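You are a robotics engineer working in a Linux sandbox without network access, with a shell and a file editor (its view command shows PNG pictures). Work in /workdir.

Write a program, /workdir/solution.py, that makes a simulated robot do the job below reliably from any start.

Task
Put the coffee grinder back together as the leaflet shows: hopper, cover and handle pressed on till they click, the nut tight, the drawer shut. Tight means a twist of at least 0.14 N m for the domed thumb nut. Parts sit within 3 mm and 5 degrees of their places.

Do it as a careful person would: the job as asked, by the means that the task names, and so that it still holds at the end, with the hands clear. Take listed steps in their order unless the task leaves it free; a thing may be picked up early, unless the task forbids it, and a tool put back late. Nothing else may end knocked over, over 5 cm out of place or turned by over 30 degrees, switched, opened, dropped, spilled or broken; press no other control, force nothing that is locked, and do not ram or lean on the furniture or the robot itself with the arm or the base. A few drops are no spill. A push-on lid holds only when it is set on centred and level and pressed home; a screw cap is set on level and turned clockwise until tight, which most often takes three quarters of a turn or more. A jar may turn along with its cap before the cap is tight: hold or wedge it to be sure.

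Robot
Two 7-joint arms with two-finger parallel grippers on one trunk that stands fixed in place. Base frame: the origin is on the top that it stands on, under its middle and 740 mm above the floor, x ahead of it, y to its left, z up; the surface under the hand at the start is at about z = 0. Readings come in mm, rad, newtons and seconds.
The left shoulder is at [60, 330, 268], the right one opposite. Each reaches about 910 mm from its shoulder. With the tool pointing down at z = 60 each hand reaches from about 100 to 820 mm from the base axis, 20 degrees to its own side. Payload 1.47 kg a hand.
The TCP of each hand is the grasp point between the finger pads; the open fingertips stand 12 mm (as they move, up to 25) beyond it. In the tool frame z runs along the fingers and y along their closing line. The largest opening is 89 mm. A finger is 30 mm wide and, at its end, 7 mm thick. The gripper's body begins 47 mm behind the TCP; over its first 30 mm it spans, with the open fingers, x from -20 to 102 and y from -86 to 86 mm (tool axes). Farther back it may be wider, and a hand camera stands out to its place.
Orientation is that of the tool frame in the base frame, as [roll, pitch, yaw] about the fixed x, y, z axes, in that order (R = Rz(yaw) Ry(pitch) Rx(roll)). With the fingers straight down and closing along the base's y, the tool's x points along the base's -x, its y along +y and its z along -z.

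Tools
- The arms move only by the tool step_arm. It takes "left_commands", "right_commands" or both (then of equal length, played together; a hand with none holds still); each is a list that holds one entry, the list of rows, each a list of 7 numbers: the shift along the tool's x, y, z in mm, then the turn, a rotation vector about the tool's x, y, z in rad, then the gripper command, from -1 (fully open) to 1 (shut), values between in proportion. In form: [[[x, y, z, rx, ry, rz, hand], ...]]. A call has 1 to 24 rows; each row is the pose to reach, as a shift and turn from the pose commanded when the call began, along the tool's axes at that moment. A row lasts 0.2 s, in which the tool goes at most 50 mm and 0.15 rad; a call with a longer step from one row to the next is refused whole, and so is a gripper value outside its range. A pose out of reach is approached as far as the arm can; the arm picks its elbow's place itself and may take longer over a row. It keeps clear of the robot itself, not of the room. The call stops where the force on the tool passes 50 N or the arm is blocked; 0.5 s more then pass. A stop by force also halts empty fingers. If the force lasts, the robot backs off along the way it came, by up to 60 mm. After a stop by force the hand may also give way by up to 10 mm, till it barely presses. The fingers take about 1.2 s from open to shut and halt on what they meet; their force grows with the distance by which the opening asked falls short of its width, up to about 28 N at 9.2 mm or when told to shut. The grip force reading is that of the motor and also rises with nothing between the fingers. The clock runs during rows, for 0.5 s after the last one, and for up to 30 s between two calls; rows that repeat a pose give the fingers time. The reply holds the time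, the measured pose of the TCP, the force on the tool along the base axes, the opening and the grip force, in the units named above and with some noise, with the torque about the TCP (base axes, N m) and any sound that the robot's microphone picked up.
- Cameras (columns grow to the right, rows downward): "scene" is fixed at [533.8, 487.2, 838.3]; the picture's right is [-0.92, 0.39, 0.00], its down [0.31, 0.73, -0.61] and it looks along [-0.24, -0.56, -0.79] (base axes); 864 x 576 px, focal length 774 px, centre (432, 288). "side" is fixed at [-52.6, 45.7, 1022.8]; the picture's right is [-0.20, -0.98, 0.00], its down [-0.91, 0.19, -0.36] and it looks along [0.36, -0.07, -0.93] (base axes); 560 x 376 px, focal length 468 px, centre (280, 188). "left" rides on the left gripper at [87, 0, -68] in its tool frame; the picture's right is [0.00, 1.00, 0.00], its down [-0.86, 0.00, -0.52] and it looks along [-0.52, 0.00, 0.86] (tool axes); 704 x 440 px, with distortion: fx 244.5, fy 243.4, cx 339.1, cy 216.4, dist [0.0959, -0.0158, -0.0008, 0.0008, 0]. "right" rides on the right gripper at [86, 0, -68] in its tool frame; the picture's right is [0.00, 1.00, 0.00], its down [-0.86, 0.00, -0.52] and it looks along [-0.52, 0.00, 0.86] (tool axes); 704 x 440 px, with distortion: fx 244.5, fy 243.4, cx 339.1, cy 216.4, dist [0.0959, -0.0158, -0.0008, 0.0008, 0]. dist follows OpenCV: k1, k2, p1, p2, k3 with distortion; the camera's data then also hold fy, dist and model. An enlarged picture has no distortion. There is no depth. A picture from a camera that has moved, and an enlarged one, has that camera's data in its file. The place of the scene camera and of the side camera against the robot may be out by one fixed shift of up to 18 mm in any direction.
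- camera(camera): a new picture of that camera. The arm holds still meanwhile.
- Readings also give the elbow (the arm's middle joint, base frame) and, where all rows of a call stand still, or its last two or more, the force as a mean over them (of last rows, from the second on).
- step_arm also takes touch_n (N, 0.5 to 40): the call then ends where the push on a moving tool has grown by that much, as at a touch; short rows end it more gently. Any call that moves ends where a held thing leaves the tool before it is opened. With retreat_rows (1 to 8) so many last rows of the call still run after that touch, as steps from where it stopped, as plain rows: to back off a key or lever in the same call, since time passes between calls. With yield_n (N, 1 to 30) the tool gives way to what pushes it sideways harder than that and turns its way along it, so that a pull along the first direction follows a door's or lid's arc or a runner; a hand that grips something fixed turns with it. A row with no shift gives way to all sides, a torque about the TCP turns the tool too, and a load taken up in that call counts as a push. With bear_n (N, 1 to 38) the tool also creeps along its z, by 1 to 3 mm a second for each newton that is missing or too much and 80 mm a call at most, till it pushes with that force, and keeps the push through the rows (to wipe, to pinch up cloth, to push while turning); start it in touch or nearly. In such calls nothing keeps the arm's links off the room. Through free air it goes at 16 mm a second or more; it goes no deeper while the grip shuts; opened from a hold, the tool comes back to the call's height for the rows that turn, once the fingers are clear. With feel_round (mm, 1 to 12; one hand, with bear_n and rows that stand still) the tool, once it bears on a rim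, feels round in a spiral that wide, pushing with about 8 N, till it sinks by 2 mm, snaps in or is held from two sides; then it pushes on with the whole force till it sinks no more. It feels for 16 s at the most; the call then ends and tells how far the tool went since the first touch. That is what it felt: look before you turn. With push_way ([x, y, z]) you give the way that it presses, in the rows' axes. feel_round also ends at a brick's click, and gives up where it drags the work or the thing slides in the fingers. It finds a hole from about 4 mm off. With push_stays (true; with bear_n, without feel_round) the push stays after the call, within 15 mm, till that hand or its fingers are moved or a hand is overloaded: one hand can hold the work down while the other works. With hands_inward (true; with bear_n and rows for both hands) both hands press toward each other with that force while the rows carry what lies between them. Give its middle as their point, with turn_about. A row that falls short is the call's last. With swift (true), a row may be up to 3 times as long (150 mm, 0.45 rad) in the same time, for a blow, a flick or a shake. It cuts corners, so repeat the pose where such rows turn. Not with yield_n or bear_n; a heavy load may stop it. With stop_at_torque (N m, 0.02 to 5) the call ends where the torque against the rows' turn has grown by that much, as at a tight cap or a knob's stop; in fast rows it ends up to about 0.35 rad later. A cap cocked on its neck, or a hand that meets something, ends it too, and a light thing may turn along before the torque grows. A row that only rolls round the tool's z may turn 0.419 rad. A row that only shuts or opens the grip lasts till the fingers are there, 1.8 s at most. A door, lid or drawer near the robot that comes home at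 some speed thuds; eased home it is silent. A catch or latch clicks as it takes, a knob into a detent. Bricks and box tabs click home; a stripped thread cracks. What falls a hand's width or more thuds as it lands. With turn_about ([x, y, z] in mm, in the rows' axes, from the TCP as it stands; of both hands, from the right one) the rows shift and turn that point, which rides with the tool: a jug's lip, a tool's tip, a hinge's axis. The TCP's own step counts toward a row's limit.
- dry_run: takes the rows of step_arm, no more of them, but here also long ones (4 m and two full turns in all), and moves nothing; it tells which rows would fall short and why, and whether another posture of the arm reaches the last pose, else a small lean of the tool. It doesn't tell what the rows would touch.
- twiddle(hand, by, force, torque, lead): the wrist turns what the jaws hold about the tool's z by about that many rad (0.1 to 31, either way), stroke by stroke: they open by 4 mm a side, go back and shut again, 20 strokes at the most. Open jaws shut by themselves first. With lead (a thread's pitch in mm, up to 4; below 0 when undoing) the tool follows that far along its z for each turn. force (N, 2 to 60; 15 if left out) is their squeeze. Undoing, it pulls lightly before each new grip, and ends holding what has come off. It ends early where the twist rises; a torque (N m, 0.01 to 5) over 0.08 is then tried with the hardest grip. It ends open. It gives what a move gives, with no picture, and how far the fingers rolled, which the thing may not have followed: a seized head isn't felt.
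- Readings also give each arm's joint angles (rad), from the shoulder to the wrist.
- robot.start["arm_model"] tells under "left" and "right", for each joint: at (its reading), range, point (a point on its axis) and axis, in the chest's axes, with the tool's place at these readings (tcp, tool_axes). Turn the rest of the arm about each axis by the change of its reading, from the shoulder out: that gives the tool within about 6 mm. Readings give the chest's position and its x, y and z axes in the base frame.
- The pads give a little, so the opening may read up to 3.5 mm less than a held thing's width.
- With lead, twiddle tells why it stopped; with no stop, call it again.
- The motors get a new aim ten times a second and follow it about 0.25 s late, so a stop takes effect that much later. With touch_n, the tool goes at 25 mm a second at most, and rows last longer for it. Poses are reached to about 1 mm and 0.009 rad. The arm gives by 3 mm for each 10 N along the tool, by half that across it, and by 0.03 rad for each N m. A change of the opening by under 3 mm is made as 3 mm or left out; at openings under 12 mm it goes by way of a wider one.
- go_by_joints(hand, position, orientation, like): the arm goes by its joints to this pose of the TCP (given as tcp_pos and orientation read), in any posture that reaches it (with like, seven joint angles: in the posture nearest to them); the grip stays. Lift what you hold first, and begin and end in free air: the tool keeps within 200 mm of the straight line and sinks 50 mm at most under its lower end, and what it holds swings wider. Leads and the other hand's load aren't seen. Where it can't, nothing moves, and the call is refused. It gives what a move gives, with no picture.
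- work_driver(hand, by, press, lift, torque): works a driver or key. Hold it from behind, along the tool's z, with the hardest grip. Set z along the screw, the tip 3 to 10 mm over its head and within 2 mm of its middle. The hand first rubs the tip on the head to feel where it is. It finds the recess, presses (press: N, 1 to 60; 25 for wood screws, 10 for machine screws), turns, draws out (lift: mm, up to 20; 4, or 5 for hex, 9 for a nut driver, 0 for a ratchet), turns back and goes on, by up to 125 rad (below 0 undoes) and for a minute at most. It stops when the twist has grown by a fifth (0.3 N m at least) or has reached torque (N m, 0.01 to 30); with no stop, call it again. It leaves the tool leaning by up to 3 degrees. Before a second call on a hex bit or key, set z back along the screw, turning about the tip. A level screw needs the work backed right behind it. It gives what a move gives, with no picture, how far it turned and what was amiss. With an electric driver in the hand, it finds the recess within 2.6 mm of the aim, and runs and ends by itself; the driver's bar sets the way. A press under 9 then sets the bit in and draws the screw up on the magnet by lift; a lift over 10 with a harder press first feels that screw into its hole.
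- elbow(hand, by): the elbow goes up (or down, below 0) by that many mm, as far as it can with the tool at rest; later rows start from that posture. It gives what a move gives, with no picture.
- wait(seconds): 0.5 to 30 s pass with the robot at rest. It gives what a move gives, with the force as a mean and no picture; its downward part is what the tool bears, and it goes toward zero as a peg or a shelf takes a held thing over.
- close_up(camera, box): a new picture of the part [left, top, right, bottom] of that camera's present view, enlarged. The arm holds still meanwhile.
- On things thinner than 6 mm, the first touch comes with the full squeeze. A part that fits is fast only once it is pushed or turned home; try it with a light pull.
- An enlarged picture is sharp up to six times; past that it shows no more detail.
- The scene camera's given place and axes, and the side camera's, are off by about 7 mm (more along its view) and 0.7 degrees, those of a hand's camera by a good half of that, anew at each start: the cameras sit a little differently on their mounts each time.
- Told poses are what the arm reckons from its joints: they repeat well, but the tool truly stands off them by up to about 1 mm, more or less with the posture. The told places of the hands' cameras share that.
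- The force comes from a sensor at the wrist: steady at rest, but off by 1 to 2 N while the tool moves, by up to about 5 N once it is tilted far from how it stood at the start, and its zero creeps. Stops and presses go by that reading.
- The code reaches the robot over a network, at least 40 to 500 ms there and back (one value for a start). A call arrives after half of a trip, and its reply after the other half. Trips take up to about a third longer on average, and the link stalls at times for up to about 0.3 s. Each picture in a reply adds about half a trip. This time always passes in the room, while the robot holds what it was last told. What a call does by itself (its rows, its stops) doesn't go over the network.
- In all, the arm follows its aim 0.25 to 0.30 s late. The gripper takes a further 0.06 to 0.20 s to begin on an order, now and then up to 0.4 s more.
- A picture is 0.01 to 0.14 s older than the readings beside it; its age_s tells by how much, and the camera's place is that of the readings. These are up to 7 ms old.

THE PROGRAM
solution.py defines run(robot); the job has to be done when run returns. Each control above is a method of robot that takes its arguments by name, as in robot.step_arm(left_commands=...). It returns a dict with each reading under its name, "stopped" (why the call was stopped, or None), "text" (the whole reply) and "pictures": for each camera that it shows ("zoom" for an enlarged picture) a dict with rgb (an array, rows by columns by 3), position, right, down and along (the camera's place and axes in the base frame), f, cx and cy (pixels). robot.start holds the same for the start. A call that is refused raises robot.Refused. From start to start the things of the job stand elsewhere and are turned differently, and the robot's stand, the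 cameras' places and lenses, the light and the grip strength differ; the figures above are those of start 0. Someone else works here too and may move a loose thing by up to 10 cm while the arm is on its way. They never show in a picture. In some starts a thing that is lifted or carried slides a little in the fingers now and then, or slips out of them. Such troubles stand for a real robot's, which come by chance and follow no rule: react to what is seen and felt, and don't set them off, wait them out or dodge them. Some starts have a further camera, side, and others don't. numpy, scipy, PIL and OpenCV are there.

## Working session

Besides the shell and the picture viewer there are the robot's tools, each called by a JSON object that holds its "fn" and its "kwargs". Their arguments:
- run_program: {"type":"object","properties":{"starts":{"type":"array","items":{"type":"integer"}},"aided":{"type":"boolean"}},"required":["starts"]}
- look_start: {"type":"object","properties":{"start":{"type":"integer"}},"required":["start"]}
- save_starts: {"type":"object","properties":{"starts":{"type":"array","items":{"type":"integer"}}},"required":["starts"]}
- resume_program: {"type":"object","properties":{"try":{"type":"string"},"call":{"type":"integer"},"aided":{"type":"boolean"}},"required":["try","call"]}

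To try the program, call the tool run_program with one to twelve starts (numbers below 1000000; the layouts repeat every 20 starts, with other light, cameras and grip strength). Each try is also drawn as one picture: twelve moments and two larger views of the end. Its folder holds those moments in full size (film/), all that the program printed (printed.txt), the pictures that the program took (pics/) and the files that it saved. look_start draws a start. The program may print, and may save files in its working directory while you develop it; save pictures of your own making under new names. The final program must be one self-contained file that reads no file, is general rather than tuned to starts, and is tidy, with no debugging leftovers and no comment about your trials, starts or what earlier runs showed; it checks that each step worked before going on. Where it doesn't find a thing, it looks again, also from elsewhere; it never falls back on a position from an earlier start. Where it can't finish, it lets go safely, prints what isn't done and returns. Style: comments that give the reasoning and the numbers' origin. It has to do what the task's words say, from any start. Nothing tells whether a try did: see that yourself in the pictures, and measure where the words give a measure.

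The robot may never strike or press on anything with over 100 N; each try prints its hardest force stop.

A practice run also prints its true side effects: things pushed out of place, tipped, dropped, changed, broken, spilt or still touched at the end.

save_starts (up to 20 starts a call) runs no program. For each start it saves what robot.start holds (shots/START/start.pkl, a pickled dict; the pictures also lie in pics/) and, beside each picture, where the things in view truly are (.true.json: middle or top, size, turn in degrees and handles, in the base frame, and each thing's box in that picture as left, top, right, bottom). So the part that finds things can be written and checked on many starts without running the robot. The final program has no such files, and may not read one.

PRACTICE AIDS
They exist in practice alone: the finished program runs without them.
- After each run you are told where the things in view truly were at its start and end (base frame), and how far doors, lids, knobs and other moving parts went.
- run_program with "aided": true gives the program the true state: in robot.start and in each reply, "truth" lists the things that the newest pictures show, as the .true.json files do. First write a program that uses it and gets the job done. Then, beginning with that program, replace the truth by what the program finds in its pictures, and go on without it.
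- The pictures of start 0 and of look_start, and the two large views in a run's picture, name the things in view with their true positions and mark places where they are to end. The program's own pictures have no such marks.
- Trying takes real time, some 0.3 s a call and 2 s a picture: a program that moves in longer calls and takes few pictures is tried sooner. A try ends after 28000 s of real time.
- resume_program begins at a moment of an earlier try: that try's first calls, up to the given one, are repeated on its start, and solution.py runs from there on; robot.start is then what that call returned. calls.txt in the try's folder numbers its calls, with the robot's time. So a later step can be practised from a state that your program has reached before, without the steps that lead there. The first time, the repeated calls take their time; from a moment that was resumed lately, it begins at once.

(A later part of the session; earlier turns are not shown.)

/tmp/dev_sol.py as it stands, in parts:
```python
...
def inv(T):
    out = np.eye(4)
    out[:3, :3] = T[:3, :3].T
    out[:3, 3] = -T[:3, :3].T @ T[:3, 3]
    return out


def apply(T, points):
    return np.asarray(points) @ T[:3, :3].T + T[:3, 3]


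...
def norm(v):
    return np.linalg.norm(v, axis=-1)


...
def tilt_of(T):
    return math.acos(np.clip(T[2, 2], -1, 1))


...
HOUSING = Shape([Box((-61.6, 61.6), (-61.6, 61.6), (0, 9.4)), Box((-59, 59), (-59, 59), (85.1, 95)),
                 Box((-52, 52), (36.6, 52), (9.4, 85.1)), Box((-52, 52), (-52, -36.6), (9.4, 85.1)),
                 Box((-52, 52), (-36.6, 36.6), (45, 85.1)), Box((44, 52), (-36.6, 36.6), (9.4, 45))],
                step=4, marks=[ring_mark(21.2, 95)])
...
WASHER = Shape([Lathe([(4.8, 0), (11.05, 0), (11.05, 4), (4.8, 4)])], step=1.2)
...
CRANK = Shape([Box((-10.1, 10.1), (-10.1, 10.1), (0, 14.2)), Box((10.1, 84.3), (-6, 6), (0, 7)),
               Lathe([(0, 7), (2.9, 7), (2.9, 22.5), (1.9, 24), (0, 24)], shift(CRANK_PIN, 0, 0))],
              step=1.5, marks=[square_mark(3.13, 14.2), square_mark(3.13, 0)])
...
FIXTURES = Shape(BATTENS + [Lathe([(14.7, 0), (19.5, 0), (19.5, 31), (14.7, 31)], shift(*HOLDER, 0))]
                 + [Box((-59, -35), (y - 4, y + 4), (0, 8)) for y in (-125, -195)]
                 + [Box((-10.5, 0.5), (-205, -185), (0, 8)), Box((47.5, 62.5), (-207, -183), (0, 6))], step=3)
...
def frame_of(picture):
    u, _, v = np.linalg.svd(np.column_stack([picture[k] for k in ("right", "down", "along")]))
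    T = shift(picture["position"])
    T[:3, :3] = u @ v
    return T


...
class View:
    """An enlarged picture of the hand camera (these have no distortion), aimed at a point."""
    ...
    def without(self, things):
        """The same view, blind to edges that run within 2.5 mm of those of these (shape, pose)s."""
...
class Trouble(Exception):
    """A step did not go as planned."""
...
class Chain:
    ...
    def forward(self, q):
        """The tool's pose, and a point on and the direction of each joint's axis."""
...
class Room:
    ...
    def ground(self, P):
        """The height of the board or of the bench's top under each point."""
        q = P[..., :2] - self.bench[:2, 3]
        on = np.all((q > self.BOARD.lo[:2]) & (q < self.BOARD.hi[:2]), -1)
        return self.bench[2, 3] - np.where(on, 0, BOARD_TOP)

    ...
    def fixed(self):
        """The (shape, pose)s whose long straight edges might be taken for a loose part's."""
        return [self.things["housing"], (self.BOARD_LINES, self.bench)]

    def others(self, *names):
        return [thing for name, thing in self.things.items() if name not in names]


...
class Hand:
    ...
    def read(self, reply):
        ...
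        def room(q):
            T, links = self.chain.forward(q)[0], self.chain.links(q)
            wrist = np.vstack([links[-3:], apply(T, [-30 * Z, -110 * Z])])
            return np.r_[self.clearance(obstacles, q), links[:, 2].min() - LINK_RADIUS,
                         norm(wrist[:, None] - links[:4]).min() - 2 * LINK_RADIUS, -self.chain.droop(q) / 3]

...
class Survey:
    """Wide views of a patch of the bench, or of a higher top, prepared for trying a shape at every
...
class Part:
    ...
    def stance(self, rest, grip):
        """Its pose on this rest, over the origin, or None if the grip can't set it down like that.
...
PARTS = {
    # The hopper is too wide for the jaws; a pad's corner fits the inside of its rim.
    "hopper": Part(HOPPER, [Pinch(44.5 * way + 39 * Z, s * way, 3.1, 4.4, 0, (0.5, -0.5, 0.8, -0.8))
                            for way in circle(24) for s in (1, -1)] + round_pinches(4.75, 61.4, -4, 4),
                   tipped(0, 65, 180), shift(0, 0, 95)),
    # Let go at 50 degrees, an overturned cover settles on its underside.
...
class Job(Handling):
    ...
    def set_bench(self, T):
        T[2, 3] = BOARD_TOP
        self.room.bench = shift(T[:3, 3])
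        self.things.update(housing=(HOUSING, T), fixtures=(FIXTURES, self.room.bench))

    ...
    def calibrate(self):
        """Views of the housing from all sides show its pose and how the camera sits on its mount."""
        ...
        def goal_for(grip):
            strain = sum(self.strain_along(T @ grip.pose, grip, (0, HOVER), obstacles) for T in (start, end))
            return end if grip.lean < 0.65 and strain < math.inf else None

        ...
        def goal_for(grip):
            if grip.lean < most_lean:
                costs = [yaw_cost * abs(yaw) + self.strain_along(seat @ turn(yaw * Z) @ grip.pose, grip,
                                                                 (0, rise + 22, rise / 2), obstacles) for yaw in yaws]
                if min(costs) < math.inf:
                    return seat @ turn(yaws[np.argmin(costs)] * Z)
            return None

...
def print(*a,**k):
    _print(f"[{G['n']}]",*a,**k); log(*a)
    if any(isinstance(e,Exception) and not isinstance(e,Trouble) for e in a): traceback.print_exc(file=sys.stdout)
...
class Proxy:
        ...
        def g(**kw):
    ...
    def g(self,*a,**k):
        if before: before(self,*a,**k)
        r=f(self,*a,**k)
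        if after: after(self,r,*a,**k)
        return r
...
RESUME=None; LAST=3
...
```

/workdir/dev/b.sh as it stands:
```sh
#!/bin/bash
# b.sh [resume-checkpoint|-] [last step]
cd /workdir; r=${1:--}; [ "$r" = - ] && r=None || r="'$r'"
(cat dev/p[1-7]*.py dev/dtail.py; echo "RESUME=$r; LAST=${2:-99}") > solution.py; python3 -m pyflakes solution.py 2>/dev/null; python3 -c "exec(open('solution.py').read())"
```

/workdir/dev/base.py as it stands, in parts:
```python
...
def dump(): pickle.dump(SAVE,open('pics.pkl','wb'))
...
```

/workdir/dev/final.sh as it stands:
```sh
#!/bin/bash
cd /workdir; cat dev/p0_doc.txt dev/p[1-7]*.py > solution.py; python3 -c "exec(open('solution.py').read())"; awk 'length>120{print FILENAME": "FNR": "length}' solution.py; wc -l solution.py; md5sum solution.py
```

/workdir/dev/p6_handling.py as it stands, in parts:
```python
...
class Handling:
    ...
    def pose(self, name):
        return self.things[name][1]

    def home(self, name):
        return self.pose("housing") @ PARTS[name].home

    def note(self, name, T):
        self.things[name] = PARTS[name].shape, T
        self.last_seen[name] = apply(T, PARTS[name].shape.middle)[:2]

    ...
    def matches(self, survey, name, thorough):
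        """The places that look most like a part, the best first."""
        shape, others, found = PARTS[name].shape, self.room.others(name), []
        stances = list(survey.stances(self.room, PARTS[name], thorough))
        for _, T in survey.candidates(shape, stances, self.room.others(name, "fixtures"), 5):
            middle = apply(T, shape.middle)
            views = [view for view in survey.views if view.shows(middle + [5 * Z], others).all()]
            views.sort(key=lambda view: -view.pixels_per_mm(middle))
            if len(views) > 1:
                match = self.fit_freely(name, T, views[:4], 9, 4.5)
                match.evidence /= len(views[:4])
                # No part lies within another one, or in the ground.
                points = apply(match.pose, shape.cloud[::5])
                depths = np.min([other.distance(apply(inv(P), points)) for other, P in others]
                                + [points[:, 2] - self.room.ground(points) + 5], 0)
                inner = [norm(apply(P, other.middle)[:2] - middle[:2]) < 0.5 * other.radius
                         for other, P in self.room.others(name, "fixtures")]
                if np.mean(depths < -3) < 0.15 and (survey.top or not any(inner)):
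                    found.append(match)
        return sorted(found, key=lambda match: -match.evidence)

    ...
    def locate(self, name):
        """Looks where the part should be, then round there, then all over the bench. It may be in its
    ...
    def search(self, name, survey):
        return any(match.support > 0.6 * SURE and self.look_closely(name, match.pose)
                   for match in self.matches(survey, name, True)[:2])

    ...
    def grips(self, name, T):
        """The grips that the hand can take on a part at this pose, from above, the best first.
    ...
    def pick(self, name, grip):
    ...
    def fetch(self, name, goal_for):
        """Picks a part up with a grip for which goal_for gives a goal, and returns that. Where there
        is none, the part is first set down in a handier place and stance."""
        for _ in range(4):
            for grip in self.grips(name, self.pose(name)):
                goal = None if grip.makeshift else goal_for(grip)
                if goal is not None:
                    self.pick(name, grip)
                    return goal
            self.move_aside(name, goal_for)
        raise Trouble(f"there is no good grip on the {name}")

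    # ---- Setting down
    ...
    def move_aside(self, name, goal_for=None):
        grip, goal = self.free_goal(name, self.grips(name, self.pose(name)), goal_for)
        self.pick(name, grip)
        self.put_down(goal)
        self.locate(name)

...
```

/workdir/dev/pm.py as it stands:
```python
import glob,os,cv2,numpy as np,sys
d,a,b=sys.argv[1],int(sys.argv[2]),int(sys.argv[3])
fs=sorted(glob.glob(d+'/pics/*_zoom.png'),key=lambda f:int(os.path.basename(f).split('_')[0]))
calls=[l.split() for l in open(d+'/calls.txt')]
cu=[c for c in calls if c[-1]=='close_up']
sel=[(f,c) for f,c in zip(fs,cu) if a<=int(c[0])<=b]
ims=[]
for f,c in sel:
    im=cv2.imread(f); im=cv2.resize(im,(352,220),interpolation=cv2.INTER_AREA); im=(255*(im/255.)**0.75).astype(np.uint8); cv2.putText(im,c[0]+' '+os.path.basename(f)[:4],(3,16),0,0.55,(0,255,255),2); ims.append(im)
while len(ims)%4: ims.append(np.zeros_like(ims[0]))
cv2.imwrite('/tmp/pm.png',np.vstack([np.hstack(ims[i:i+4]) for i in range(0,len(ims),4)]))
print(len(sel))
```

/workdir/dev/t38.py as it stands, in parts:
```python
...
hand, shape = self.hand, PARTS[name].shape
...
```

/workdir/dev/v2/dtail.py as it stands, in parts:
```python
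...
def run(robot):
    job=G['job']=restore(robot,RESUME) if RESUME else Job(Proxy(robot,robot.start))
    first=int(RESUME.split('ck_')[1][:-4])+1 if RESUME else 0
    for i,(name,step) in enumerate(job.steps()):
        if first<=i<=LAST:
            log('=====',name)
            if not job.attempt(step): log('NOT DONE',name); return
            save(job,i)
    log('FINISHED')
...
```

View /workdir/runs/072_start125/film.png

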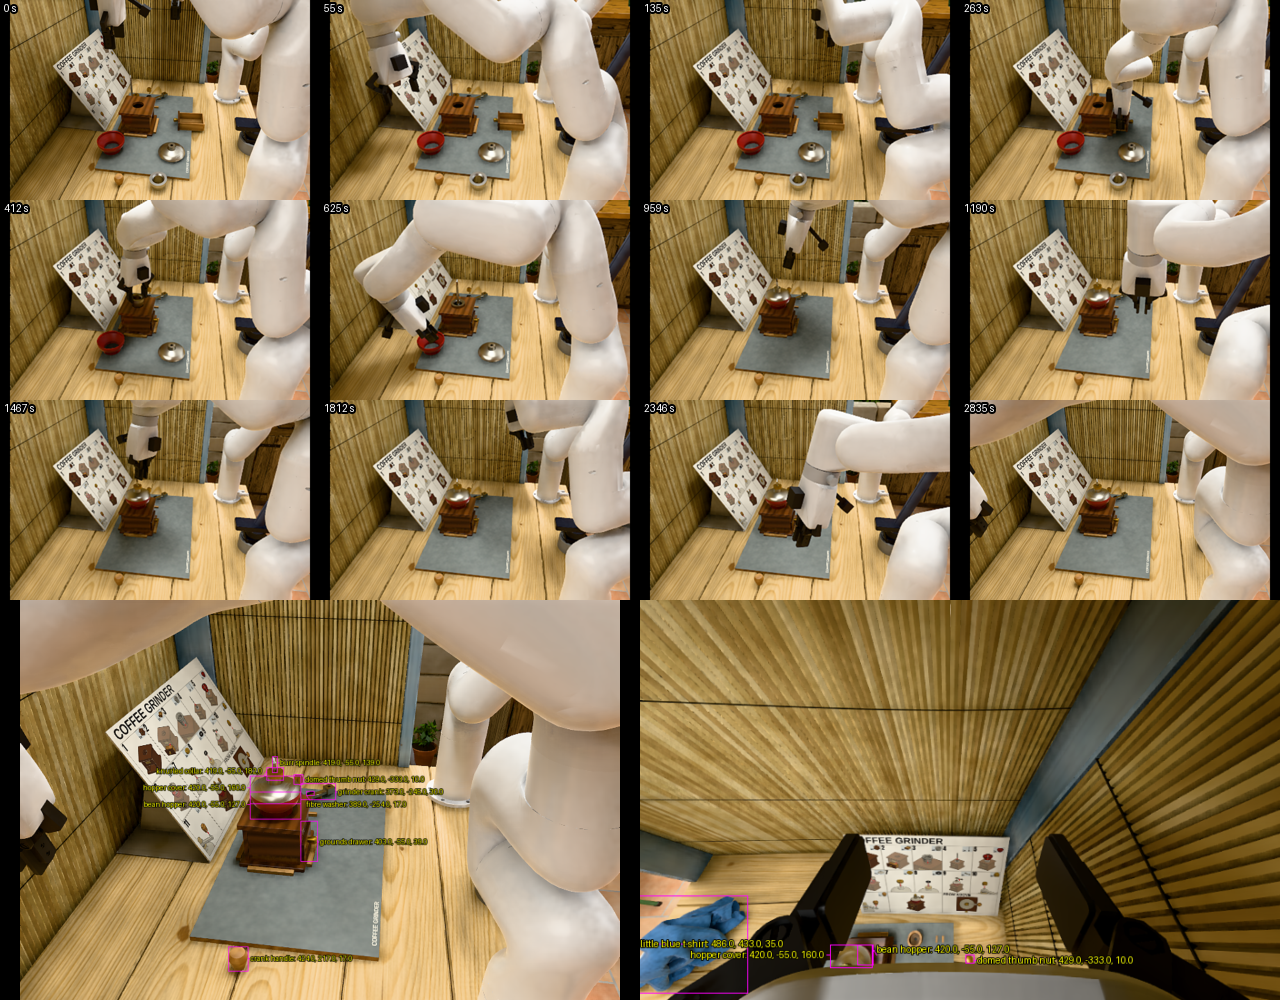

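```bash
cd /workdir; python3 dev/pm.py runs/072_start125 545 612; cp /tmp/pm.png /tmp/pm125.png; sed -n '572,596p' runs/072_start125/calls.txt | tr '\n' ';'; cat dev/p4b_search.py
```

```text
20
572 1114.0 s step_arm;573 1115.2 s step_arm;574 1117.2 s go_by_joints;575 1119.2 s go_by_joints;576 1119.5 s close_up;577 1120.9 s step_arm;578 1122.1 s step_arm;579 1123.4 s step_arm;580 1124.6 s step_arm;581 1127.4 s step_arm;582 1128.8 s step_arm;583 1130.0 s step_arm;584 1131.2 s step_arm;585 1132.5 s step_arm;586 1134.1 s step_arm;587 1135.7 s step_arm;588 1136.9 s step_arm;589 1138.1 s step_arm;590 1139.3 s step_arm;591 1141.2 s step_arm;592 1143.3 s step_arm;593 1145.2 s go_by_joints;594 1145.5 s close_up;595 1148.9 s go_by_joints;596 1149.2 s close_up;
# ============================================================================
# Searching the bench for a part
# ============================================================================

class Survey:
    """Wide views of a patch of the bench, or of a higher top, prepared for trying a shape at every
    place in it."""

    GRID, TILE, POINTS, BINS = 4.0, 20, 64, 8
    outlines = {}

    def __init__(self, views, low, high, top=None):
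        self.views, self.top = views, top
        xs, ys = (np.arange(a, b, self.GRID) for a, b in zip(low, high))
        self.xy = np.stack(np.meshgrid(xs, ys, indexing="ij"), -1).reshape(-1, 2)
        cells = np.stack(np.meshgrid(np.arange(len(xs)), np.arange(len(ys)), indexing="ij"), -1) // self.TILE
        tile = (cells @ [1000, 1]).ravel()
        self.tiles = [np.flatnonzero(tile == t) for t in np.unique(tile)]
        self.maps = [self.edge_maps(view) for view in views]

    def edge_maps(self, view):
        """For each direction, how much clearer than round about an edge runs within 2.5 mm."""
        level = int(np.clip(math.log2(view.scale / 1.1), 0, 3))
        gx, gy = view.slope(level)
        scale = view.scale / 2 ** level
        size = 2 * round(2.2 * scale) + 1
        maps = []
        for angle in np.arange(self.BINS) * math.pi / self.BINS:
            clear = clearness(gx, gy, math.cos(angle), math.sin(angle))[0]
            clear = cv2.dilate(clear, cv2.getStructuringElement(cv2.MORPH_ELLIPSE, (size, size)))
            clear = cv2.GaussianBlur(clear, (0, 0), scale) - cv2.blur(clear, (round(25 * scale),) * 2)
            clear[[0, -1]] = clear[:, [0, -1]] = 0
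            maps.append(clear)
        return np.array(maps), level

    def outline(self, shape, way):
        """Some of the shape's edge points as seen from a direction; kept for each 10 degrees."""
        key = shape, tuple(np.round(6 * way / norm(way)))
        if key not in self.outlines:
            P, tangent = shape.edges(shape.middle + 330 * np.array(key[1]) / norm(key[1]))
            pick = np.linspace(0, len(P) - 1, self.POINTS).astype(int)
            self.outlines[key] = P[pick] - shape.middle, tangent[pick]
        return self.outlines[key]

    def scores(self, shape, R, middles, seen):
        """The match for the shape turned by R with its middle at each place; seen tells for each
        view which places it shows."""
        total = np.zeros(len(middles))
        for view, (maps, level), shown in zip(self.views, self.maps, seen):
            if not shown.any():
                continue
            back, eye = inv(view.camera), view.camera[:3, 3]
            height, width = maps.shape[1:]
            lens = np.eye(3)
            lens[:2] = np.column_stack([np.diag(view.focal), view.centre + 0.5]) / 2 ** level
            for tile in self.tiles:
                tile = tile[shown[tile]]
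                if not len(tile):
                    continue
                centre = middles[tile].mean(0)
                P, tangent = self.outline(shape, (eye - centre) @ R)
                P, tangent = P @ (lens @ back[:3, :3] @ R).T, tangent @ (lens @ back[:3, :3] @ R).T
                A = apply(back, middles[tile]) @ lens.T
                at = A.mean(0) + P
                along = tangent[:, :2] * at[:, 2:] - at[:, :2] * tangent[:, 2:]
                bins = np.round(np.arctan2(along[:, 0], -along[:, 1]) / math.pi * self.BINS).astype(np.int32)
                u, v, w = (a[:, None] + p for a, p in zip(A.T.astype(np.float32), P.T.astype(np.float32)))
                u, v = np.clip(u / w, 0, width - 1).astype(np.int32), np.clip(v / w, 0, height - 1).astype(np.int32)
                total[tile] += maps.ravel().take((bins % self.BINS * height + v) * width + u).mean(1)
        # Where few views see a place, a good match may be luck.
        return total / (seen.sum(0) + 1.0)

    def candidates(self, shape, stances, others, count):
        """The best few poses that lie apart. A stance is an orientation, and the height of the
        shape's lowest point at each place (NaN where it can't stand like that)."""
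        height = (self.top or BOARD_TOP) + np.clip(shape.middle[2], 4, 25)
        places = np.column_stack([self.xy, np.full(len(self.xy), height)])
        seen = np.array([view.shows(places, others) for view in self.views], bool).reshape(-1, len(places))
        for other, T in others:
            seen &= other.distance(apply(inv(T), places)) > 3
        found = []
        for R, lowest in stances:
            possible = ~np.isnan(lowest)
            rise = -((shape.cloud - shape.middle) @ R[2]).min()
            middles = np.column_stack([self.xy, np.nan_to_num(lowest) + rise])
            scores = self.scores(shape, R, middles, seen & possible)
            for _ in range(count):
                best = scores.argmax()
                T = shift(middles[best])
                T[:3, :3] = R
                found.append((scores[best], T @ shift(-shape.middle)))
                scores[norm(self.xy - self.xy[best]) < 20] = 0
        kept = []
        for score, T in sorted(found, key=lambda f: -f[0]):
            if all(norm(apply(T, shape.middle) - apply(K, shape.middle)) > 14
                   or norm(rotvec(inv(K) @ T)) > 0.6 for _, K in kept):
                kept.append((score, T))
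                if len(kept) == count:
                    break
        return kept

    def stances(self, room, part, thorough):
        """The ways in which a part may stand: on the ground, on the fixtures or astride the board's
        edge; if thorough, also tipped over or propped up by anything."""
        shape, beyond = part.shape, self.xy - room.bench[:2, 3]
        beyond = np.column_stack([beyond - room.BOARD.hi[:2], room.BOARD.lo[:2] - beyond])
        at_edge = (beyond.max(1) > -12) & (beyond.max(1) < 0.6 * shape.radius)
        ground = np.full(len(self.xy), self.top) if self.top else room.ground(self.xy)
        fixtures = cKDTree(apply(room.bench, FIXTURES.cloud)[:, :2]).query(self.xy)[0] < 0.5 * shape.radius + 3
        for down in part.rests if thorough else part.rests[:1]:
            turns = 1 if part.round and abs(down[2]) > 0.99 else int(np.clip(shape.radius, 16, 44))
            for yaw in np.arange(turns) * 2 * math.pi / turns:
                R = (turn(yaw * Z) @ turn(swing(down, -Z)))[:3, :3]
                yield R, ground
                if shape.radius < 50:
                    yield R, np.where(fixtures, ground + 7.5, np.nan)
                if down[2] > -0.99:
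                    continue
                for side, way in enumerate((X, Y, -X, -Y)):
                    for tilt in (0.2, 0.35) if part.round else (0.17,):
                        yield (turn(tilt * np.cross(Z, way))[:3, :3] @ R,
                               np.where(at_edge & (beyond.argmax(1) == side), ground.min(), np.nan))
                if thorough:
                    for tilt in 0.35 * circle(8) if part.round else (0.7 * X, -0.7 * X, 0.22 * Y, -0.22 * Y):
                        yield R @ turn(tilt)[:3, :3], ground
```

View /tmp/pm125.png

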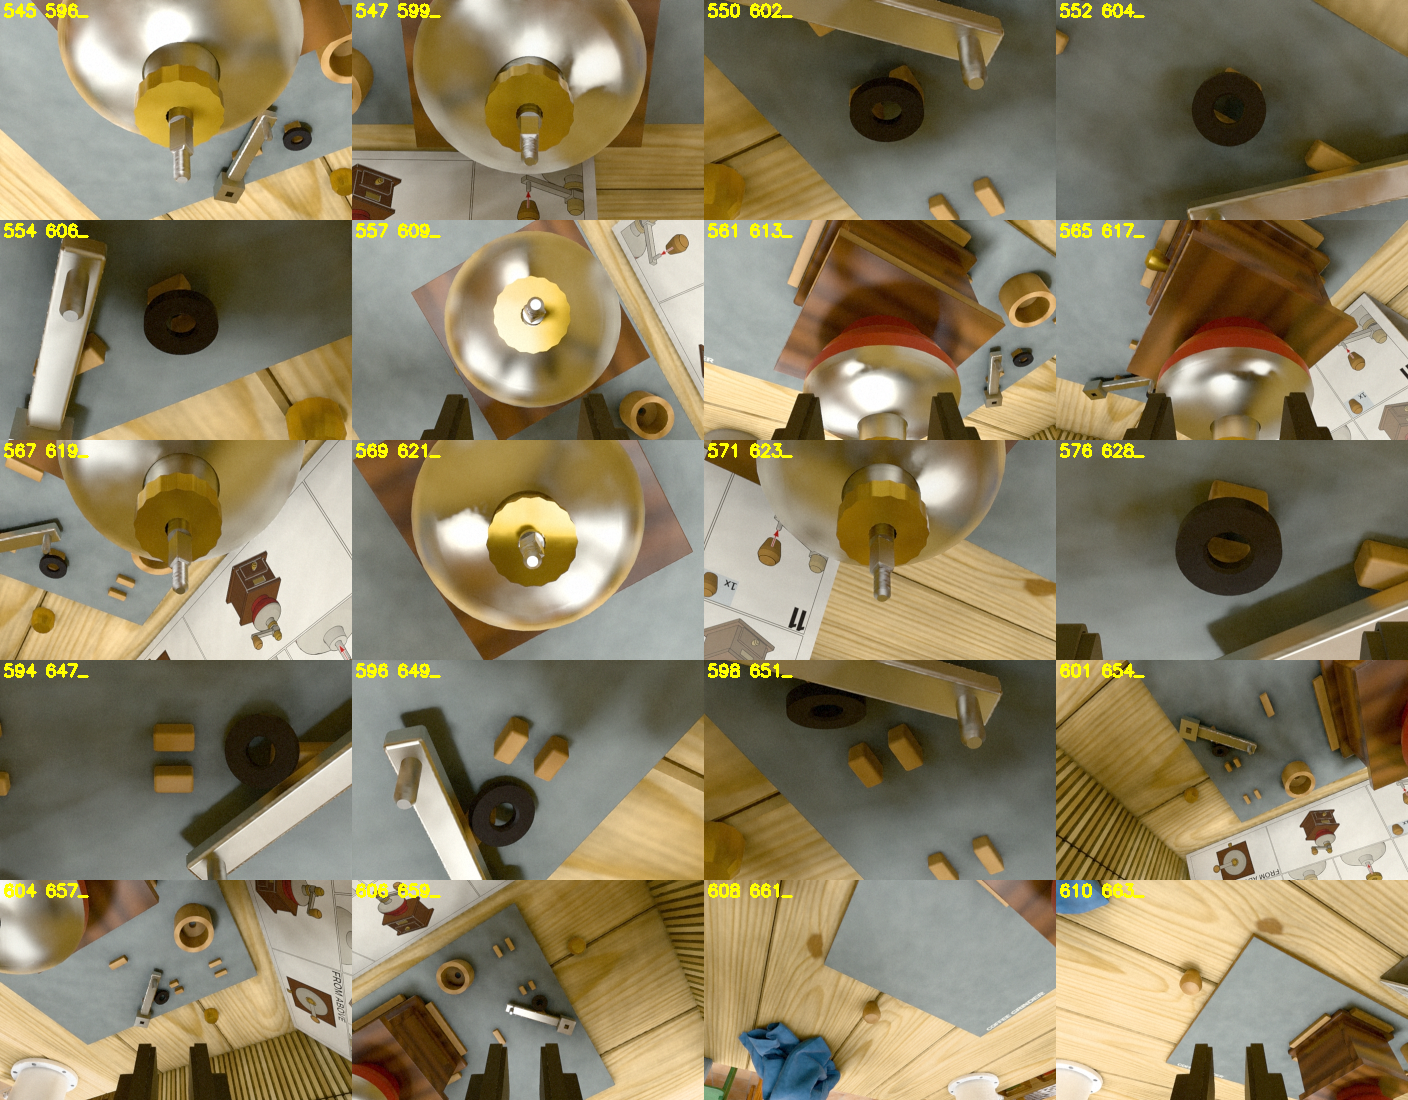

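```bash
cd /workdir; grep -H "pick washer" runs/*/log.txt | sed 's/runs.//; s/.log.txt//' | cut -c1-120 | tail -20
cat dev/p[1-7]*.py > /tmp/lib3.py; cat > /tmp/t125.py <<'E'
exec(open('/tmp/lib3.py').read())
import json,pickle,time
np.set_printoptions(suppress=True,precision=2)
d='/workdir/runs/072_start125/pics/'
def pic(n):
    p=json.load(open(d+n+'.json')); p['rgb']=cv2.imread(d+n+'.png')[:,:,::-1].copy(); return p
ck=pickle.load(open('/workdir/runs/068_start5/ck_3.pkl','rb'))
class R: start=ck['start']
job=Job(R); BY={n:p.shape for n,p in PARTS.items()}; BY.update(fixtures=FIXTURES,housing=HOUSING)
job.things.update({n:(BY[s],T) for n,(s,T) in ck['things'].items()}); job.room.bench=ck['bench']
for n in ('hopper','cover','collar'): job.note(n,job.home(n))
job.seated=set('drawer ring spindle hopper cover collar'.split())
m=job.hand.mount
tool=frame_of(pic('628_zoom'))@inv(m.told); print('hover tool',tool[:3,3],'z axis',tool[:3,2],'closing',tool[:3,1])
W=job.pose('washer'); print('washer',W[:3,3],'crank middle',apply(job.pose('crank'),CRANK.middle),'half radius',0.5*CRANK.radius)
job.helper.q=np.array([-0.093,-0.557,0.154,1.772,-0.002,0.824,0.093]); job.helper.T=job.helper.chain.forward(job.helper.q)[0]
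for label in ('with crank','without crank'):
    if label!='with crank': crank=job.things.pop('crank')
    print(label,[(round(g.lean,2),round(g.cost,1),g.gap) for g in job.grips('washer',W)[:5]])
job.things['crank']=crank
mid=apply(W,WASHER.middle); del job.things['washer']
views=[View(pic(n+'_zoom'),m,14,mid).without(job.room.fixed()) for n in('647','649','651')]
sv=Survey(views,mid[:2]-36,mid[:2]+36)
show=lambda f:[(round(x.support,2),apply(x.pose,WASHER.middle).round(),round(math.degrees(tilt_of(x.pose)))) for x in f]
print('as is',show(job.matches(sv,'washer',True)))
sv.top_keep=sv.top
import types
src=open('/tmp/lib3.py').read().replace('for other, P in self.room.others(name, "fixtures")]','for other, P in self.room.others(name, "fixtures", "crank")]')
import re,textwrap
body=textwrap.dedent(re.search(r'    def matches\(.*?\n\n',src,re.S)[0]); ns=dict(globals()); exec(body,ns)
f=ns['matches'](job,sv,'washer',True); print('crank left out of the inner test',show(f))
if f:
    T=f[0].pose; job.note('washer',T); t=time.time()
    print('grips there',[(round(g.lean,2),round(g.cost,1),g.gap) for g in job.grips('washer',T)[:5]],time.time()-t)
    print('grips on crank',[(round(g.lean,2),round(g.cost,1),g.gap) for g in job.grips('crank',job.pose('crank'))[:5]])
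    del job.things['crank']; print('grips without crank',[(round(g.lean,2),round(g.cost,1),g.gap) for g in job.grips('washer',T)[:5]])
E
python3 /tmp/t125.py
```

```text
052_start50:[583 962s] pick washer lean 0.00 cost 2.5 gap 38 w 22.1 [ 0.   0.  25.7]
052_start50:[589 973s]  fit pick washer 0.46 e46 [ 414.7 -248.7   20. ] y0.0 t0.0 moved [0.3 0.1 0. ] 0.0deg TRUE [415.0
052_start50:[627 1025s] pick washer lean 0.00 cost 3.0 gap 38 w 22.1 [-0.   8.5 25.7]
052_start50:[632 1033s]  fit pick washer 0.42 e40 [ 414.9 -278.3   12. ] y0.0 t0.0 moved [-0.2  0.2  0. ] 0.0deg TRUE [4
052_start54:[569 1101s] pick washer lean 0.00 cost 2.5 gap 38 w 22.1 [ 0.   0.  25.7]
052_start54:[574 1113s]  fit pick washer 0.53 e54 [ 414.5 -249.3   20. ] y-0.0 t0.0 moved [-0.6  0.1  0. ] 0.0deg TRUE [
052_start55:[583 978s] pick washer lean 0.00 cost 2.5 gap 38 w 22.1 [ 0.   0.  25.7]
052_start55:[588 988s]  fit pick washer 0.50 e51 [ 413.7 -250.3   20. ] y0.1 t0.0 moved [-0.2  0.3  0. ] 0.0deg TRUE [41
054_start1001:[686 1146s] pick washer lean 0.00 cost 2.7 gap 38 w 22.1 [ 6.5  11.26 25.7 ]
054_start1001:[691 1154s]  fit pick washer 0.50 e42 [ 364.5 -299.7   18. ] y0.0 t0.0 moved [0.  0.5 0. ] 0.0deg TRUE [36
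054_start70:[664 1218s] pick washer lean 0.00 cost 2.5 gap 38 w 22.1 [ 0.   0.  25.7]
054_start70:[669 1229s]  fit pick washer 0.52 e54 [ 415.  -249.3   20. ] y0.0 t0.0 moved [-0.4 -0.2  0. ] 0.0deg TRUE [4
060_start1001:[603 991s] pick washer lean 0.00 cost 3.4 gap 38 w 22.1 [ 0.    0.   25.95]
060_start1001:[608 998s]  fit pick washer 0.51 e51 [ 364.7 -300.2   20. ] y-0.1 t0.0 moved [0.2 0.3 0. ] 0.0deg TRUE [36
060_start57:[549 991s] pick washer lean 0.00 cost 3.2 gap 38 w 22.1 [-0.   9.  25.7]
060_start57:[555 1002s]  fit pick washer 0.51 e50 [ 414.7 -250.8   20. ] y-0.1 t0.0 moved [0.4 0.3 0. ] 0.0deg TRUE [415
060_start58:[620 1076s] pick washer lean 0.00 cost 2.9 gap 38 w 22.1 [ 0.   0.  25.7]
060_start58:[626 1087s]  fit pick washer 0.47 e47 [ 414.6 -249.9   20. ] y0.3 t0.0 moved [0.7 0.5 0. ] 0.0deg TRUE [415.
060_start59:[636 1093s] pick washer lean 0.00 cost 3.3 gap 38 w 22.1 [ 0.   0.  25.7]
060_start59:[642 1104s]  fit pick washer 0.48 e48 [ 413.6 -250.2   20. ] y-0.0 t0.0 moved [-0.7  0.1  0. ] 0.0deg TRUE [
hover tool [ 414.97 -252.93   88.68] z axis [ 0.  0. -1.] closing [-0.97 -0.26 -0.  ]
washer [ 415.68 -249.3    17.08] crank middle [ 373.74 -244.05   28.69] half radius 24.86890628877756
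with crank [(0.0, np.float64(3.5), 38.1), (0.2, np.float64(3.8), 38.1), (0.0, np.float64(3.9), 38.1), (0.0, np.float64(4.1), 38.1), (0.0, np.float64(4.1), 38.1)]
without crank [(0.0, np.float64(2.6), 38.1), (0.0, np.float64(2.8), 38.1), (0.0, np.float64(3.3), 38.1), (0.0, np.float64(3.3), 38.1), (0.0, np.float64(3.4), 38.1)]
as is [(0.0, array([ 410., -242.,   15.]), 30), (0.0, array([ 409., -236.,   18.]), 15)]
crank left out of the inner test [(np.float64(0.13), array([ 388., -253.,   14.]), 22), (np.float64(0.11), array([ 389., -252.,   16.]), 18), (0.0, array([ 410., -242.,   15.]), 30), (0.0, array([ 409., -236.,   18.]), 15)]
grips there [] 1.2255430221557617
grips on crank [(0.0, np.float64(1.1), 36.2), (0.0, np.float64(1.3), 36.2), (0.2, np.float64(1.9), 36.2), (0.2, np.float64(1.9), 36.2), (0.2, np.float64(2.4), 36.2)]
grips without crank [(0.8, np.float64(8.4), 38.1), (0.8, np.float64(8.5), 38.1), (0.6, np.float64(9.1), 38.1), (0.6, np.float64(9.2), 38.1), (1.0, np.float64(9.4), 38.1)]
```

{"fn": "save_starts", "kwargs": {"starts": [125]}}

```text
shots/125: start.pkl, pics/000_scene.true.json, pics/000_right.true.json, pics/000_left.true.json, pics/000_side.true.json
```

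```bash
cd /workdir; mkdir -p dev/v3 && cp dev/p[0-7]* dev/v3/ && python3 - <<'E'
def sub(path,old,new):
    s=open(path).read(); assert s.count(old)==1,(path,old,s.count(old)); open(path,'w').write(s.replace(old,new))
p='dev/p6_handling.py'
sub(p,"""                # No part lies within another one, or in the ground.
""","""                # No part lies within another one, or in the ground. The slim crank has no hollow for that.
""")
sub(p,"""                         for other, P in self.room.others(name, "fixtures")]
""","""                         for other, P in self.room.others(name, "fixtures", "crank")]
""")
sub(p,"""        is none, the part is first set down in a handier place and stance.\"\"\"
        for _ in range(4):
            for grip in self.grips(name, self.pose(name)):
                goal = None if grip.makeshift else goal_for(grip)
                if goal is not None:
                    self.pick(name, grip)
                    return goal
            self.move_aside(name, goal_for)
        raise Trouble(f"there is no good grip on the {name}")
""","""        is none, the part is first freed, or set down in a handier place and stance.\"\"\"
        for _ in range(4):
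            grips = self.grips(name, self.pose(name))
            for grip in grips:
                goal = None if grip.makeshift else goal_for(grip)
                if goal is not None:
                    self.pick(name, grip)
                    return goal
            if grips or not self.make_room(name):
                self.move_aside(name, goal_for)
        raise Trouble(f"there is no good grip on the {name}")

    def make_room(self, name):
        \"\"\"Moves away a loose neighbour that leaves no grip on a part. Tells whether there was one.\"\"\"
        def apart(other):
            return norm(self.last_seen[other] - self.last_seen[name]) - PARTS[other].shape.radius

        for other in sorted(set(PARTS) & set(self.things) - self.seated - {name}, key=apart)[:3]:
            thing = self.things.pop(other)
            frees = self.grips(name, self.pose(name))
            self.things[other] = thing
            if frees and self.grips(other, self.pose(other)):
                self.locate(other)
                self.move_aside(other)
                self.locate(name)
                return True
        return False
""")
sub('dev/dtail.py',"""    first=int(RESUME""","""    if RESUME and '/cal/' in RESUME: job.hand.mount.true=job.hand.mount.told; job.set_bench(job.calibrate())
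    first=int(RESUME""")
E
cat dev/p[1-7]*.py > /tmp/lib3.py; python3 - <<'E'
exec(open('/tmp/lib3.py').read())
import pickle,os
ck=pickle.load(open('/workdir/runs/068_start5/ck_3.pkl','rb'))
ck['start']=pickle.load(open('/workdir/shots/125/start.pkl','rb'))
H=ck['things']['housing'][1]; H[:2,3]=420,-55
for n in 'drawer ring spindle hopper cover collar'.split(): ck['things'][n]=(n,H@PARTS[n].home)
ck['extra']['seated']=set('drawer ring spindle hopper cover collar'.split()); ck['clicks']=2; ck['call']=592; ck['asked']=(14,89)
os.makedirs('/workdir/runs/072_start125/cal',exist_ok=True); pickle.dump(ck,open('/workdir/runs/072_start125/cal/ck_6.pkl','wb'))
print({n:T[:3,3].round() for n,(s,T) in ck['things'].items()},ck['extra']['last_seen'].keys())
E
dev/b.sh 072_start125/cal/ck_6.pkl 8
```

```text
{'housing': array([420., -55.,  10.]), 'fixtures': array([422., -54.,  10.]), 'hopper': array([420., -55., 105.]), 'cover': array([420., -55., 141.]), 'crank': array([ 347., -269.,   16.]), 'collar': array([420., -55., 178.]), 'handle': array([426., 219.,  -1.]), 'washer': array([ 416., -249.,   17.]), 'nut': array([ 431., -333.,   -3.]), 'drawer': array([368., -55.,  20.]), 'ring': array([420., -55.,  83.]), 'spindle': array([420., -55.,  63.])} dict_keys(['spindle', 'hopper', 'cover', 'drawer', 'ring', 'crank', 'collar', 'handle', 'washer', 'nut'])
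```

{"fn": "resume_program", "kwargs": {"try": "072_start125", "call": 592, "aided": true}}

```text
start 125: the program ran to its end; ended at 1606 s after 304 calls; force stops 0; side effects: none; picture: runs/074_start125/film.png
truly, at the start (base frame, mm): grounds drawer middle [229.0, -83.0, 29.0], turned 94.0 degrees; burr ring middle [307.0, 210.0, 16.0], turned -54.0 degrees; burr spindle middle [475.0, -180.0, 86.0], turned -90.0 degrees; knurled collar middle [475.0, -250.0, 20.0], turned -90.0 degrees; fibre washer middle [415.0, -250.0, 20.0], turned -90.0 degrees; grinder crank middle [373.0, -245.0, 30.0], turned 43.0 degrees; bean hopper middle [486.0, 88.0, 32.0], turned 23.0 degrees; hopper cover middle [280.0, 81.0, 29.0], turned -180.0 degrees; domed thumb nut middle [429.0, -333.0, 10.0], turned -153.0 degrees; crank handle middle [424.0, 217.0, 17.0], turned 49.0 degrees; grinder housing middle [420.0, -55.0, 58.0], turned -90.0 degrees; coffee grinder work board middle [365.0, -55.0, 21.0], turned -90.0 degrees; coffee grinder leaflet middle [635.0, -218.0, 133.0], turned -91.0 degrees
truly, at the end (base frame, mm): grounds drawer middle [402.0, -55.0, 39.0], turned -90.0 degrees; burr ring middle [419.0, -56.0, 99.0], turned -68.0 degrees; burr spindle middle [419.0, -56.0, 139.0], turned -91.0 degrees; knurled collar middle [418.0, -56.0, 182.0], turned -58.0 degrees; fibre washer middle [418.0, -56.0, 189.0], turned 8.0 degrees; grinder crank middle [417.0, -93.0, 200.0], turned -91.0 degrees; bean hopper middle [419.0, -56.0, 127.0], turned -25.0 degrees; hopper cover middle [419.0, -56.0, 160.0], turned -150.0 degrees; domed thumb nut middle [429.0, -333.0, 10.0], turned -153.0 degrees; crank handle middle [424.0, 217.0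, 17.0], turned 49.0 degrees; grinder housing middle [419.0, -56.0, 58.0], turned -90.0 degrees; coffee grinder work board middle [365.0, -55.0, 21.0], turned -90.0 degrees; coffee grinder leaflet middle [635.0, -218.0, 133.0], turned -91.0 degrees
FINISHED
```

```bash
cd /workdir; grep -v "  force" runs/074_start125/log.txt | cut -c1-190 | head -60; dev/final.sh; python3 dev/lint.py; cp solution.py dev/final_v4.py; du -sh runs
```

```text
[615 1171s]  fit calibrate housing 0.42 e326 [418.7 -55.2  57.5] y-0.1 t0.0 moved [-1.3 -0.2  0. ] 0.1deg TRUE [420.0, -55.0, 58.0] y-90.0 t0
[615 1171s]  fit calibrate housing 0.43 e327 [418.7 -55.2  57.6] y-0.2 t0.0 moved [-0.  -0.   0.1] 0.1deg TRUE [420.0, -55.0, 58.0] y-90.0 t0
[615 1171s]  fit calibrate housing 0.43 e329 [418.7 -55.2  57.7] y-0.3 t0.0 moved [ 0.  -0.   0.1] 0.0deg TRUE [420.0, -55.0, 58.0] y-90.0 t0
[615 1171s] mount [1.6 0.9 9.1] y0.3 t0.5
[615 1171s] ===== washer
[622 1183s]  fit look_closely washer 0.08 e-6 [ 413.3 -249.7   14.4] y-0.0 t11.1 moved [-2.4 -0.3 -4.7] 9.5deg TRUE [389.0, -254.0, 17.0] y178.0 t30
[622 1183s]  matches washer True (0.30 e19 [ 387. -254.   16.] t18) (0.24 e13 [ 387. -254.   14.] t8) (0.00 e-0 [ 415. -237.   11.] t6)
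[622 1183s]  fit look_closely washer 0.27 e51 [ 386.7 -253.7   15.8] y1.2 t17.3 moved [ 0.  -0.  -0.2] 1.1deg TRUE [389.0, -254.0, 17.0] y178.0 t30
[622 1183s]  fit look_closely washer 0.19 e26 [ 387.1 -253.8   14.6] y-1.6 t16.5 moved [0.2 0.  1. ] 8.9deg TRUE [389.0, -254.0, 17.0] y178.0 t30
[622 1183s]  fit look_closely washer 0.28 e53 [ 386.7 -253.7   15.8] y1.2 t17.1 moved [-0.  -0.  -0.1] 0.8deg TRUE [389.0, -254.0, 17.0] y178.0 t30
[629 1195s]  fit see_housing housing 0.39 e163 [418.7 -54.8  57.6] y-0.1 t0.0 moved [0.1 0.4 0.1] 0.1deg TRUE [420.0, -55.0, 58.0] y-90.0 t0
[635 1203s]  fit see_spindle spindle 0.42 e95 [418.3 -55.1 139.3] y-91.4 t0.3 moved [-0.4 -0.3  0.1] 1.2deg TRUE [419.0, -55.0, 139.0] y-90.0 t0
[635 1203s] spindle tip [-0.78 -0.58  0.  ] [418.6 -55.   63.1] y-91.4 t0.3 TRUE [419.0, -55.0, 139.0] y-90.0 t0
[641 1215s]  fit look_closely crank 0.41 e304 [ 371.8 -244.9   30. ] y42.7 t0.3 moved [-1.9 -0.9  1.3] 1.0deg TRUE [373.0, -245.0, 30.0] y43.0 t0
[641 1215s]  matches crank True (0.42 e103 [ 372. -245.   30.] t0) (0.23 e42 [ 374. -247.   29.] t23) (0.18 e26 [ 387. -231.   30.] t0)
[641 1215s]  fit look_closely crank 0.41 e300 [ 371.8 -244.9   30. ] y42.7 t0.3 moved [0.1 0.  0.2] 0.2deg TRUE [373.0, -245.0, 30.0] y43.0 t0
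[641 1215s]  fit look_closely crank 0.26 e141 [ 373.7 -246.9   29.8] y42.7 t17.6 moved [-0.2  0.3  0.4] 5.1deg TRUE [373.0, -245.0, 30.0] y43.0 t0
[641 1215s]  fit look_closely crank 0.43 e324 [ 371.8 -244.9   30. ] y42.7 t0.3 moved [ 0. -0. -0.] 0.1deg TRUE [373.0, -245.0, 30.0] y43.0 t0
[641 1215s]  fit levelled crank 0.43 e320 [ 371.8 -244.9   30. ] y42.7 t0.0 moved [-0.  0.  0.] 0.0deg TRUE [373.0, -245.0, 30.0] y43.0 t0
[641 1215s] pick crank lean 0.00 cost 1.1 gap 36 w 20.2 [ 0.    0.   26.98]
[646 1225s]  fit pick crank 0.53 e102 [ 372.2 -244.6   30. ] y42.8 t0.0 moved [0.4 0.3 0. ] 0.1deg TRUE [373.0, -245.0, 30.0] y43.0 t0
[658 1240s]  fit seen_in_hand crank 0.46 e63 [ 370.9 -244.    30.9] y43.1 t0.4 moved [-0.5  0.7  1.3] 0.6deg TRUE [373.0, -244.0, 30.0] y43.0 t0
[659 1241s]  gap 20.0
[659 1241s] put_down [298.7 122.3  10. ] y-90.0 t0.0
[664 1250s]  fit seen_in_hand crank 0.43 e58 [297.6  85.7  68.6] y-89.9 t0.8 moved [-1.7 -0.1  0.9] 0.4deg TRUE [299.0, 85.0, 67.0] y-90.0 t0
[664 1250s]  load [0. 0. 0.] y0.0 t0.0 20.0 TRUE [299.0, 85.0, 67.0] y-90.0 t0
[676 1268s]  fit look_closely crank 0.35 e215 [297.6  83.9  22.4] y-90.1 t0.4 moved [-1.3 -1.3  0.6] 0.5deg TRUE [299.0, 84.0, 22.0] y-90.0 t0
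[676 1268s]  matches crank True (0.37 e79 [298.  84.  22.] t0) (0.16 e17 [294.  85.  20.] t28) (0.13 e10 [303.  85.  27.] t46)
[676 1268s]  fit look_closely crank 0.35 e218 [297.6  83.9  22.4] y-90.1 t0.4 moved [-0.  -0.   0.1] 0.2deg TRUE [299.0, 84.0, 22.0] y-90.0 t0
[676 1268s]  fit look_closely crank 0.13 e30 [294.4  84.4  19.9] y-89.5 t27.8 moved [ 0.1 -0.1 -0.3] 0.5deg TRUE [299.0, 84.0, 22.0] y-90.0 t0
[676 1268s]  fit look_closely crank 0.35 e218 [297.6  83.9  22.4] y-90.1 t0.4 moved [ 0.  0. -0.] 0.0deg TRUE [299.0, 84.0, 22.0] y-90.0 t0
[676 1268s]  fit levelled crank 0.34 e210 [297.6  84.   22. ] y-90.1 t0.0 moved [0.  0.1 0. ] 0.0deg TRUE [299.0, 84.0, 22.0] y-90.0 t0
[683 1281s]  fit look_closely washer 0.29 e67 [ 386.8 -253.8   16.7] y1.1 t17.8 moved [ 0.1 -0.1  0.9] 4.0deg TRUE [389.0, -254.0, 17.0] y178.0 t30
[683 1281s]  matches washer True (0.46 e45 [ 387. -254.   18.] t30) (0.22 e12 [ 387. -254.   15.] t7) (0.00 e-0 [ 415. -251.   12.] t13)
[683 1281s]  fit look_closely washer 0.47 e137 [ 387.4 -254.    17.8] y3.0 t29.8 moved [ 0.   0.  -0.1] 0.3deg TRUE [389.0, -254.0, 17.0] y178.0 t30
[683 1281s]  fit look_closely washer 0.21 e35 [ 386.9 -253.6   15.3] y-1.8 t9.9 moved [ 0.1 -0.1  0.7] 5.3deg TRUE [389.0, -254.0, 17.0] y178.0 t30
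[683 1281s]  fit look_closely washer 0.47 e135 [ 387.4 -254.    17.8] y3.0 t29.8 moved [-0. -0.  0.] 0.0deg TRUE [389.0, -254.0, 17.0] y178.0 t30
[683 1281s] pick washer lean 0.60 cost 7.2 gap 38 w 22.1 [-2.11  0.   29.87]
[687 1286s]  fit pick washer 0.52 e43 [ 387.8 -254.    17.8] y3.0 t29.8 moved [0.4 0.  0. ] 0.0deg TRUE [389.0, -254.0, 17.0] y178.0 t30
[699 1301s]  fit seen_in_hand washer 0.47 e33 [ 387.2 -254.2   17.6] y3.0 t30.2 moved [-0.2 -0.1  0.1] 0.2deg TRUE [389.0, -254.0, 17.0] y178.0 t30
[700 1302s]  gap 21.6
[703 1309s]  fit seen_in_hand washer 0.10 e-0 [418.2 -55.3 230.9] y-166.2 t0.2 moved [-0.3 -0.2 -8.1] 0.3deg TRUE [416.0, -56.0, 239.0] y9.0 t1
[703 1309s]  load [0. 0. 0.] y0.0 t0.0 21.6 TRUE [416.0, -56.0, 239.0] y9.0 t1
[739 1358s]  fed washer [ 1.3 -0.   0.2]
[748 1370s]  fit look_closely washer 0.60 e154 [416.5 -55.7 188.9] y-166.5 t0.6 moved [-2.8 -0.3  0.5] 0.6deg TRUE [418.0, -56.0, 189.0] y9.0 t0
[748 1370s]  fit look_closely washer 0.40 e67 [416.6 -55.9 188.6] y-165.8 t10.6 moved [-4.3  3.1  1.4] 23.9deg TRUE [418.0, -56.0, 189.0] y9.0 t0
[748 1370s]  fit look_closely washer 0.59 e145 [416.5 -55.7 188.9] y-166.1 t0.4 moved [-0.   0.2  0.2] 10.7deg TRUE [418.0, -56.0, 189.0] y9.0 t0
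[748 1370s]  fit look_closely washer 0.32 e44 [416.4 -55.7 187.7] y-163.1 t25.6 moved [-6.6  1.2  0.5] 10.0deg TRUE [418.0, -56.0, 189.0] y9.0 t0
[748 1370s]  fit look_closely washer 0.47 e105 [416.8 -55.7 188.4] y-164.5 t12.6 moved [0.3 0.  0.8] 13.3deg TRUE [418.0, -56.0, 189.0] y9.0 t0
[748 1370s]  fit look_closely washer 0.12 e6 [422.4 -55.2 193.3] y-169.6 t46.5 moved [-0.7 -1.4  6.1] 14.4deg TRUE [418.0, -56.0, 189.0] y9.0 t0
[748 1370s]  fit look_closely washer 0.14 e12 [422.4 -55.4 193.2] y-169.6 t46.9 moved [ 0.  -0.2 -0.1] 5.1deg TRUE [418.0, -56.0, 189.0] y9.0 t0
[748 1370s]  fit look_closely washer 0.34 e48 [416.9 -56.1 187.1] y-167.2 t16.0 moved [-4.  -4.4 -0.1] 18.3deg TRUE [418.0, -56.0, 189.0] y9.0 t0
[748 1370s]  fit look_closely washer 0.53 e127 [416.5 -55.7 188.7] y-166.4 t2.9 moved [-0.4  0.4  1.6] 13.5deg TRUE [418.0, -56.0, 189.0] y9.0 t0
[748 1370s]  fit look_closely washer 0.43 e61 [416.6 -55.5 187.6] y-165.2 t9.7 moved [-1.3 -3.8  0.4] 27.8deg TRUE [418.0, -56.0, 189.0] y9.0 t0
[748 1370s]  fit look_closely washer 0.58 e146 [416.6 -55.7 188.8] y-165.7 t0.9 moved [-0.  -0.1  1.2] 8.8deg TRUE [418.0, -56.0, 189.0] y9.0 t0
[748 1370s]  fit look_closely washer 0.45 e76 [416.3 -55.6 187.7] y-166.1 t8.6 moved [ 0.5 -1.8  0.5] 26.2deg TRUE [418.0, -56.0, 189.0] y9.0 t0
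[748 1370s]  fit look_closely washer 0.59 e150 [416.5 -55.7 188.9] y-166.4 t0.8 moved [ 0.3 -0.   1.2] 7.8deg TRUE [418.0, -56.0, 189.0] y9.0 t0
[748 1370s]  fit look_closely washer 0.50 e81 [416.3 -55.8 188. ] y-167.1 t6.2 moved [0.6 1.  0.8] 28.6deg TRUE [418.0, -56.0, 189.0] y9.0 t0
[748 1370s]  fit look_closely washer 0.60 e155 [416.5 -55.7 188.9] y-167.2 t0.6 moved [0.2 0.1 0.9] 5.8deg TRUE [418.0, -56.0, 189.0] y9.0 t0
[748 1370s]  fit look_closely washer 0.48 e73 [416.4 -55.9 188.1] y-166.8 t6.5 moved [-1.5  3.1  0.9] 29.6deg TRUE [418.0, -56.0, 189.0] y9.0 t0
2383 solution.py
5e45ca16eced300a4ffe4b2cb081dfe6  solution.py
unused def run
undefined set()
8.6G	runs
```

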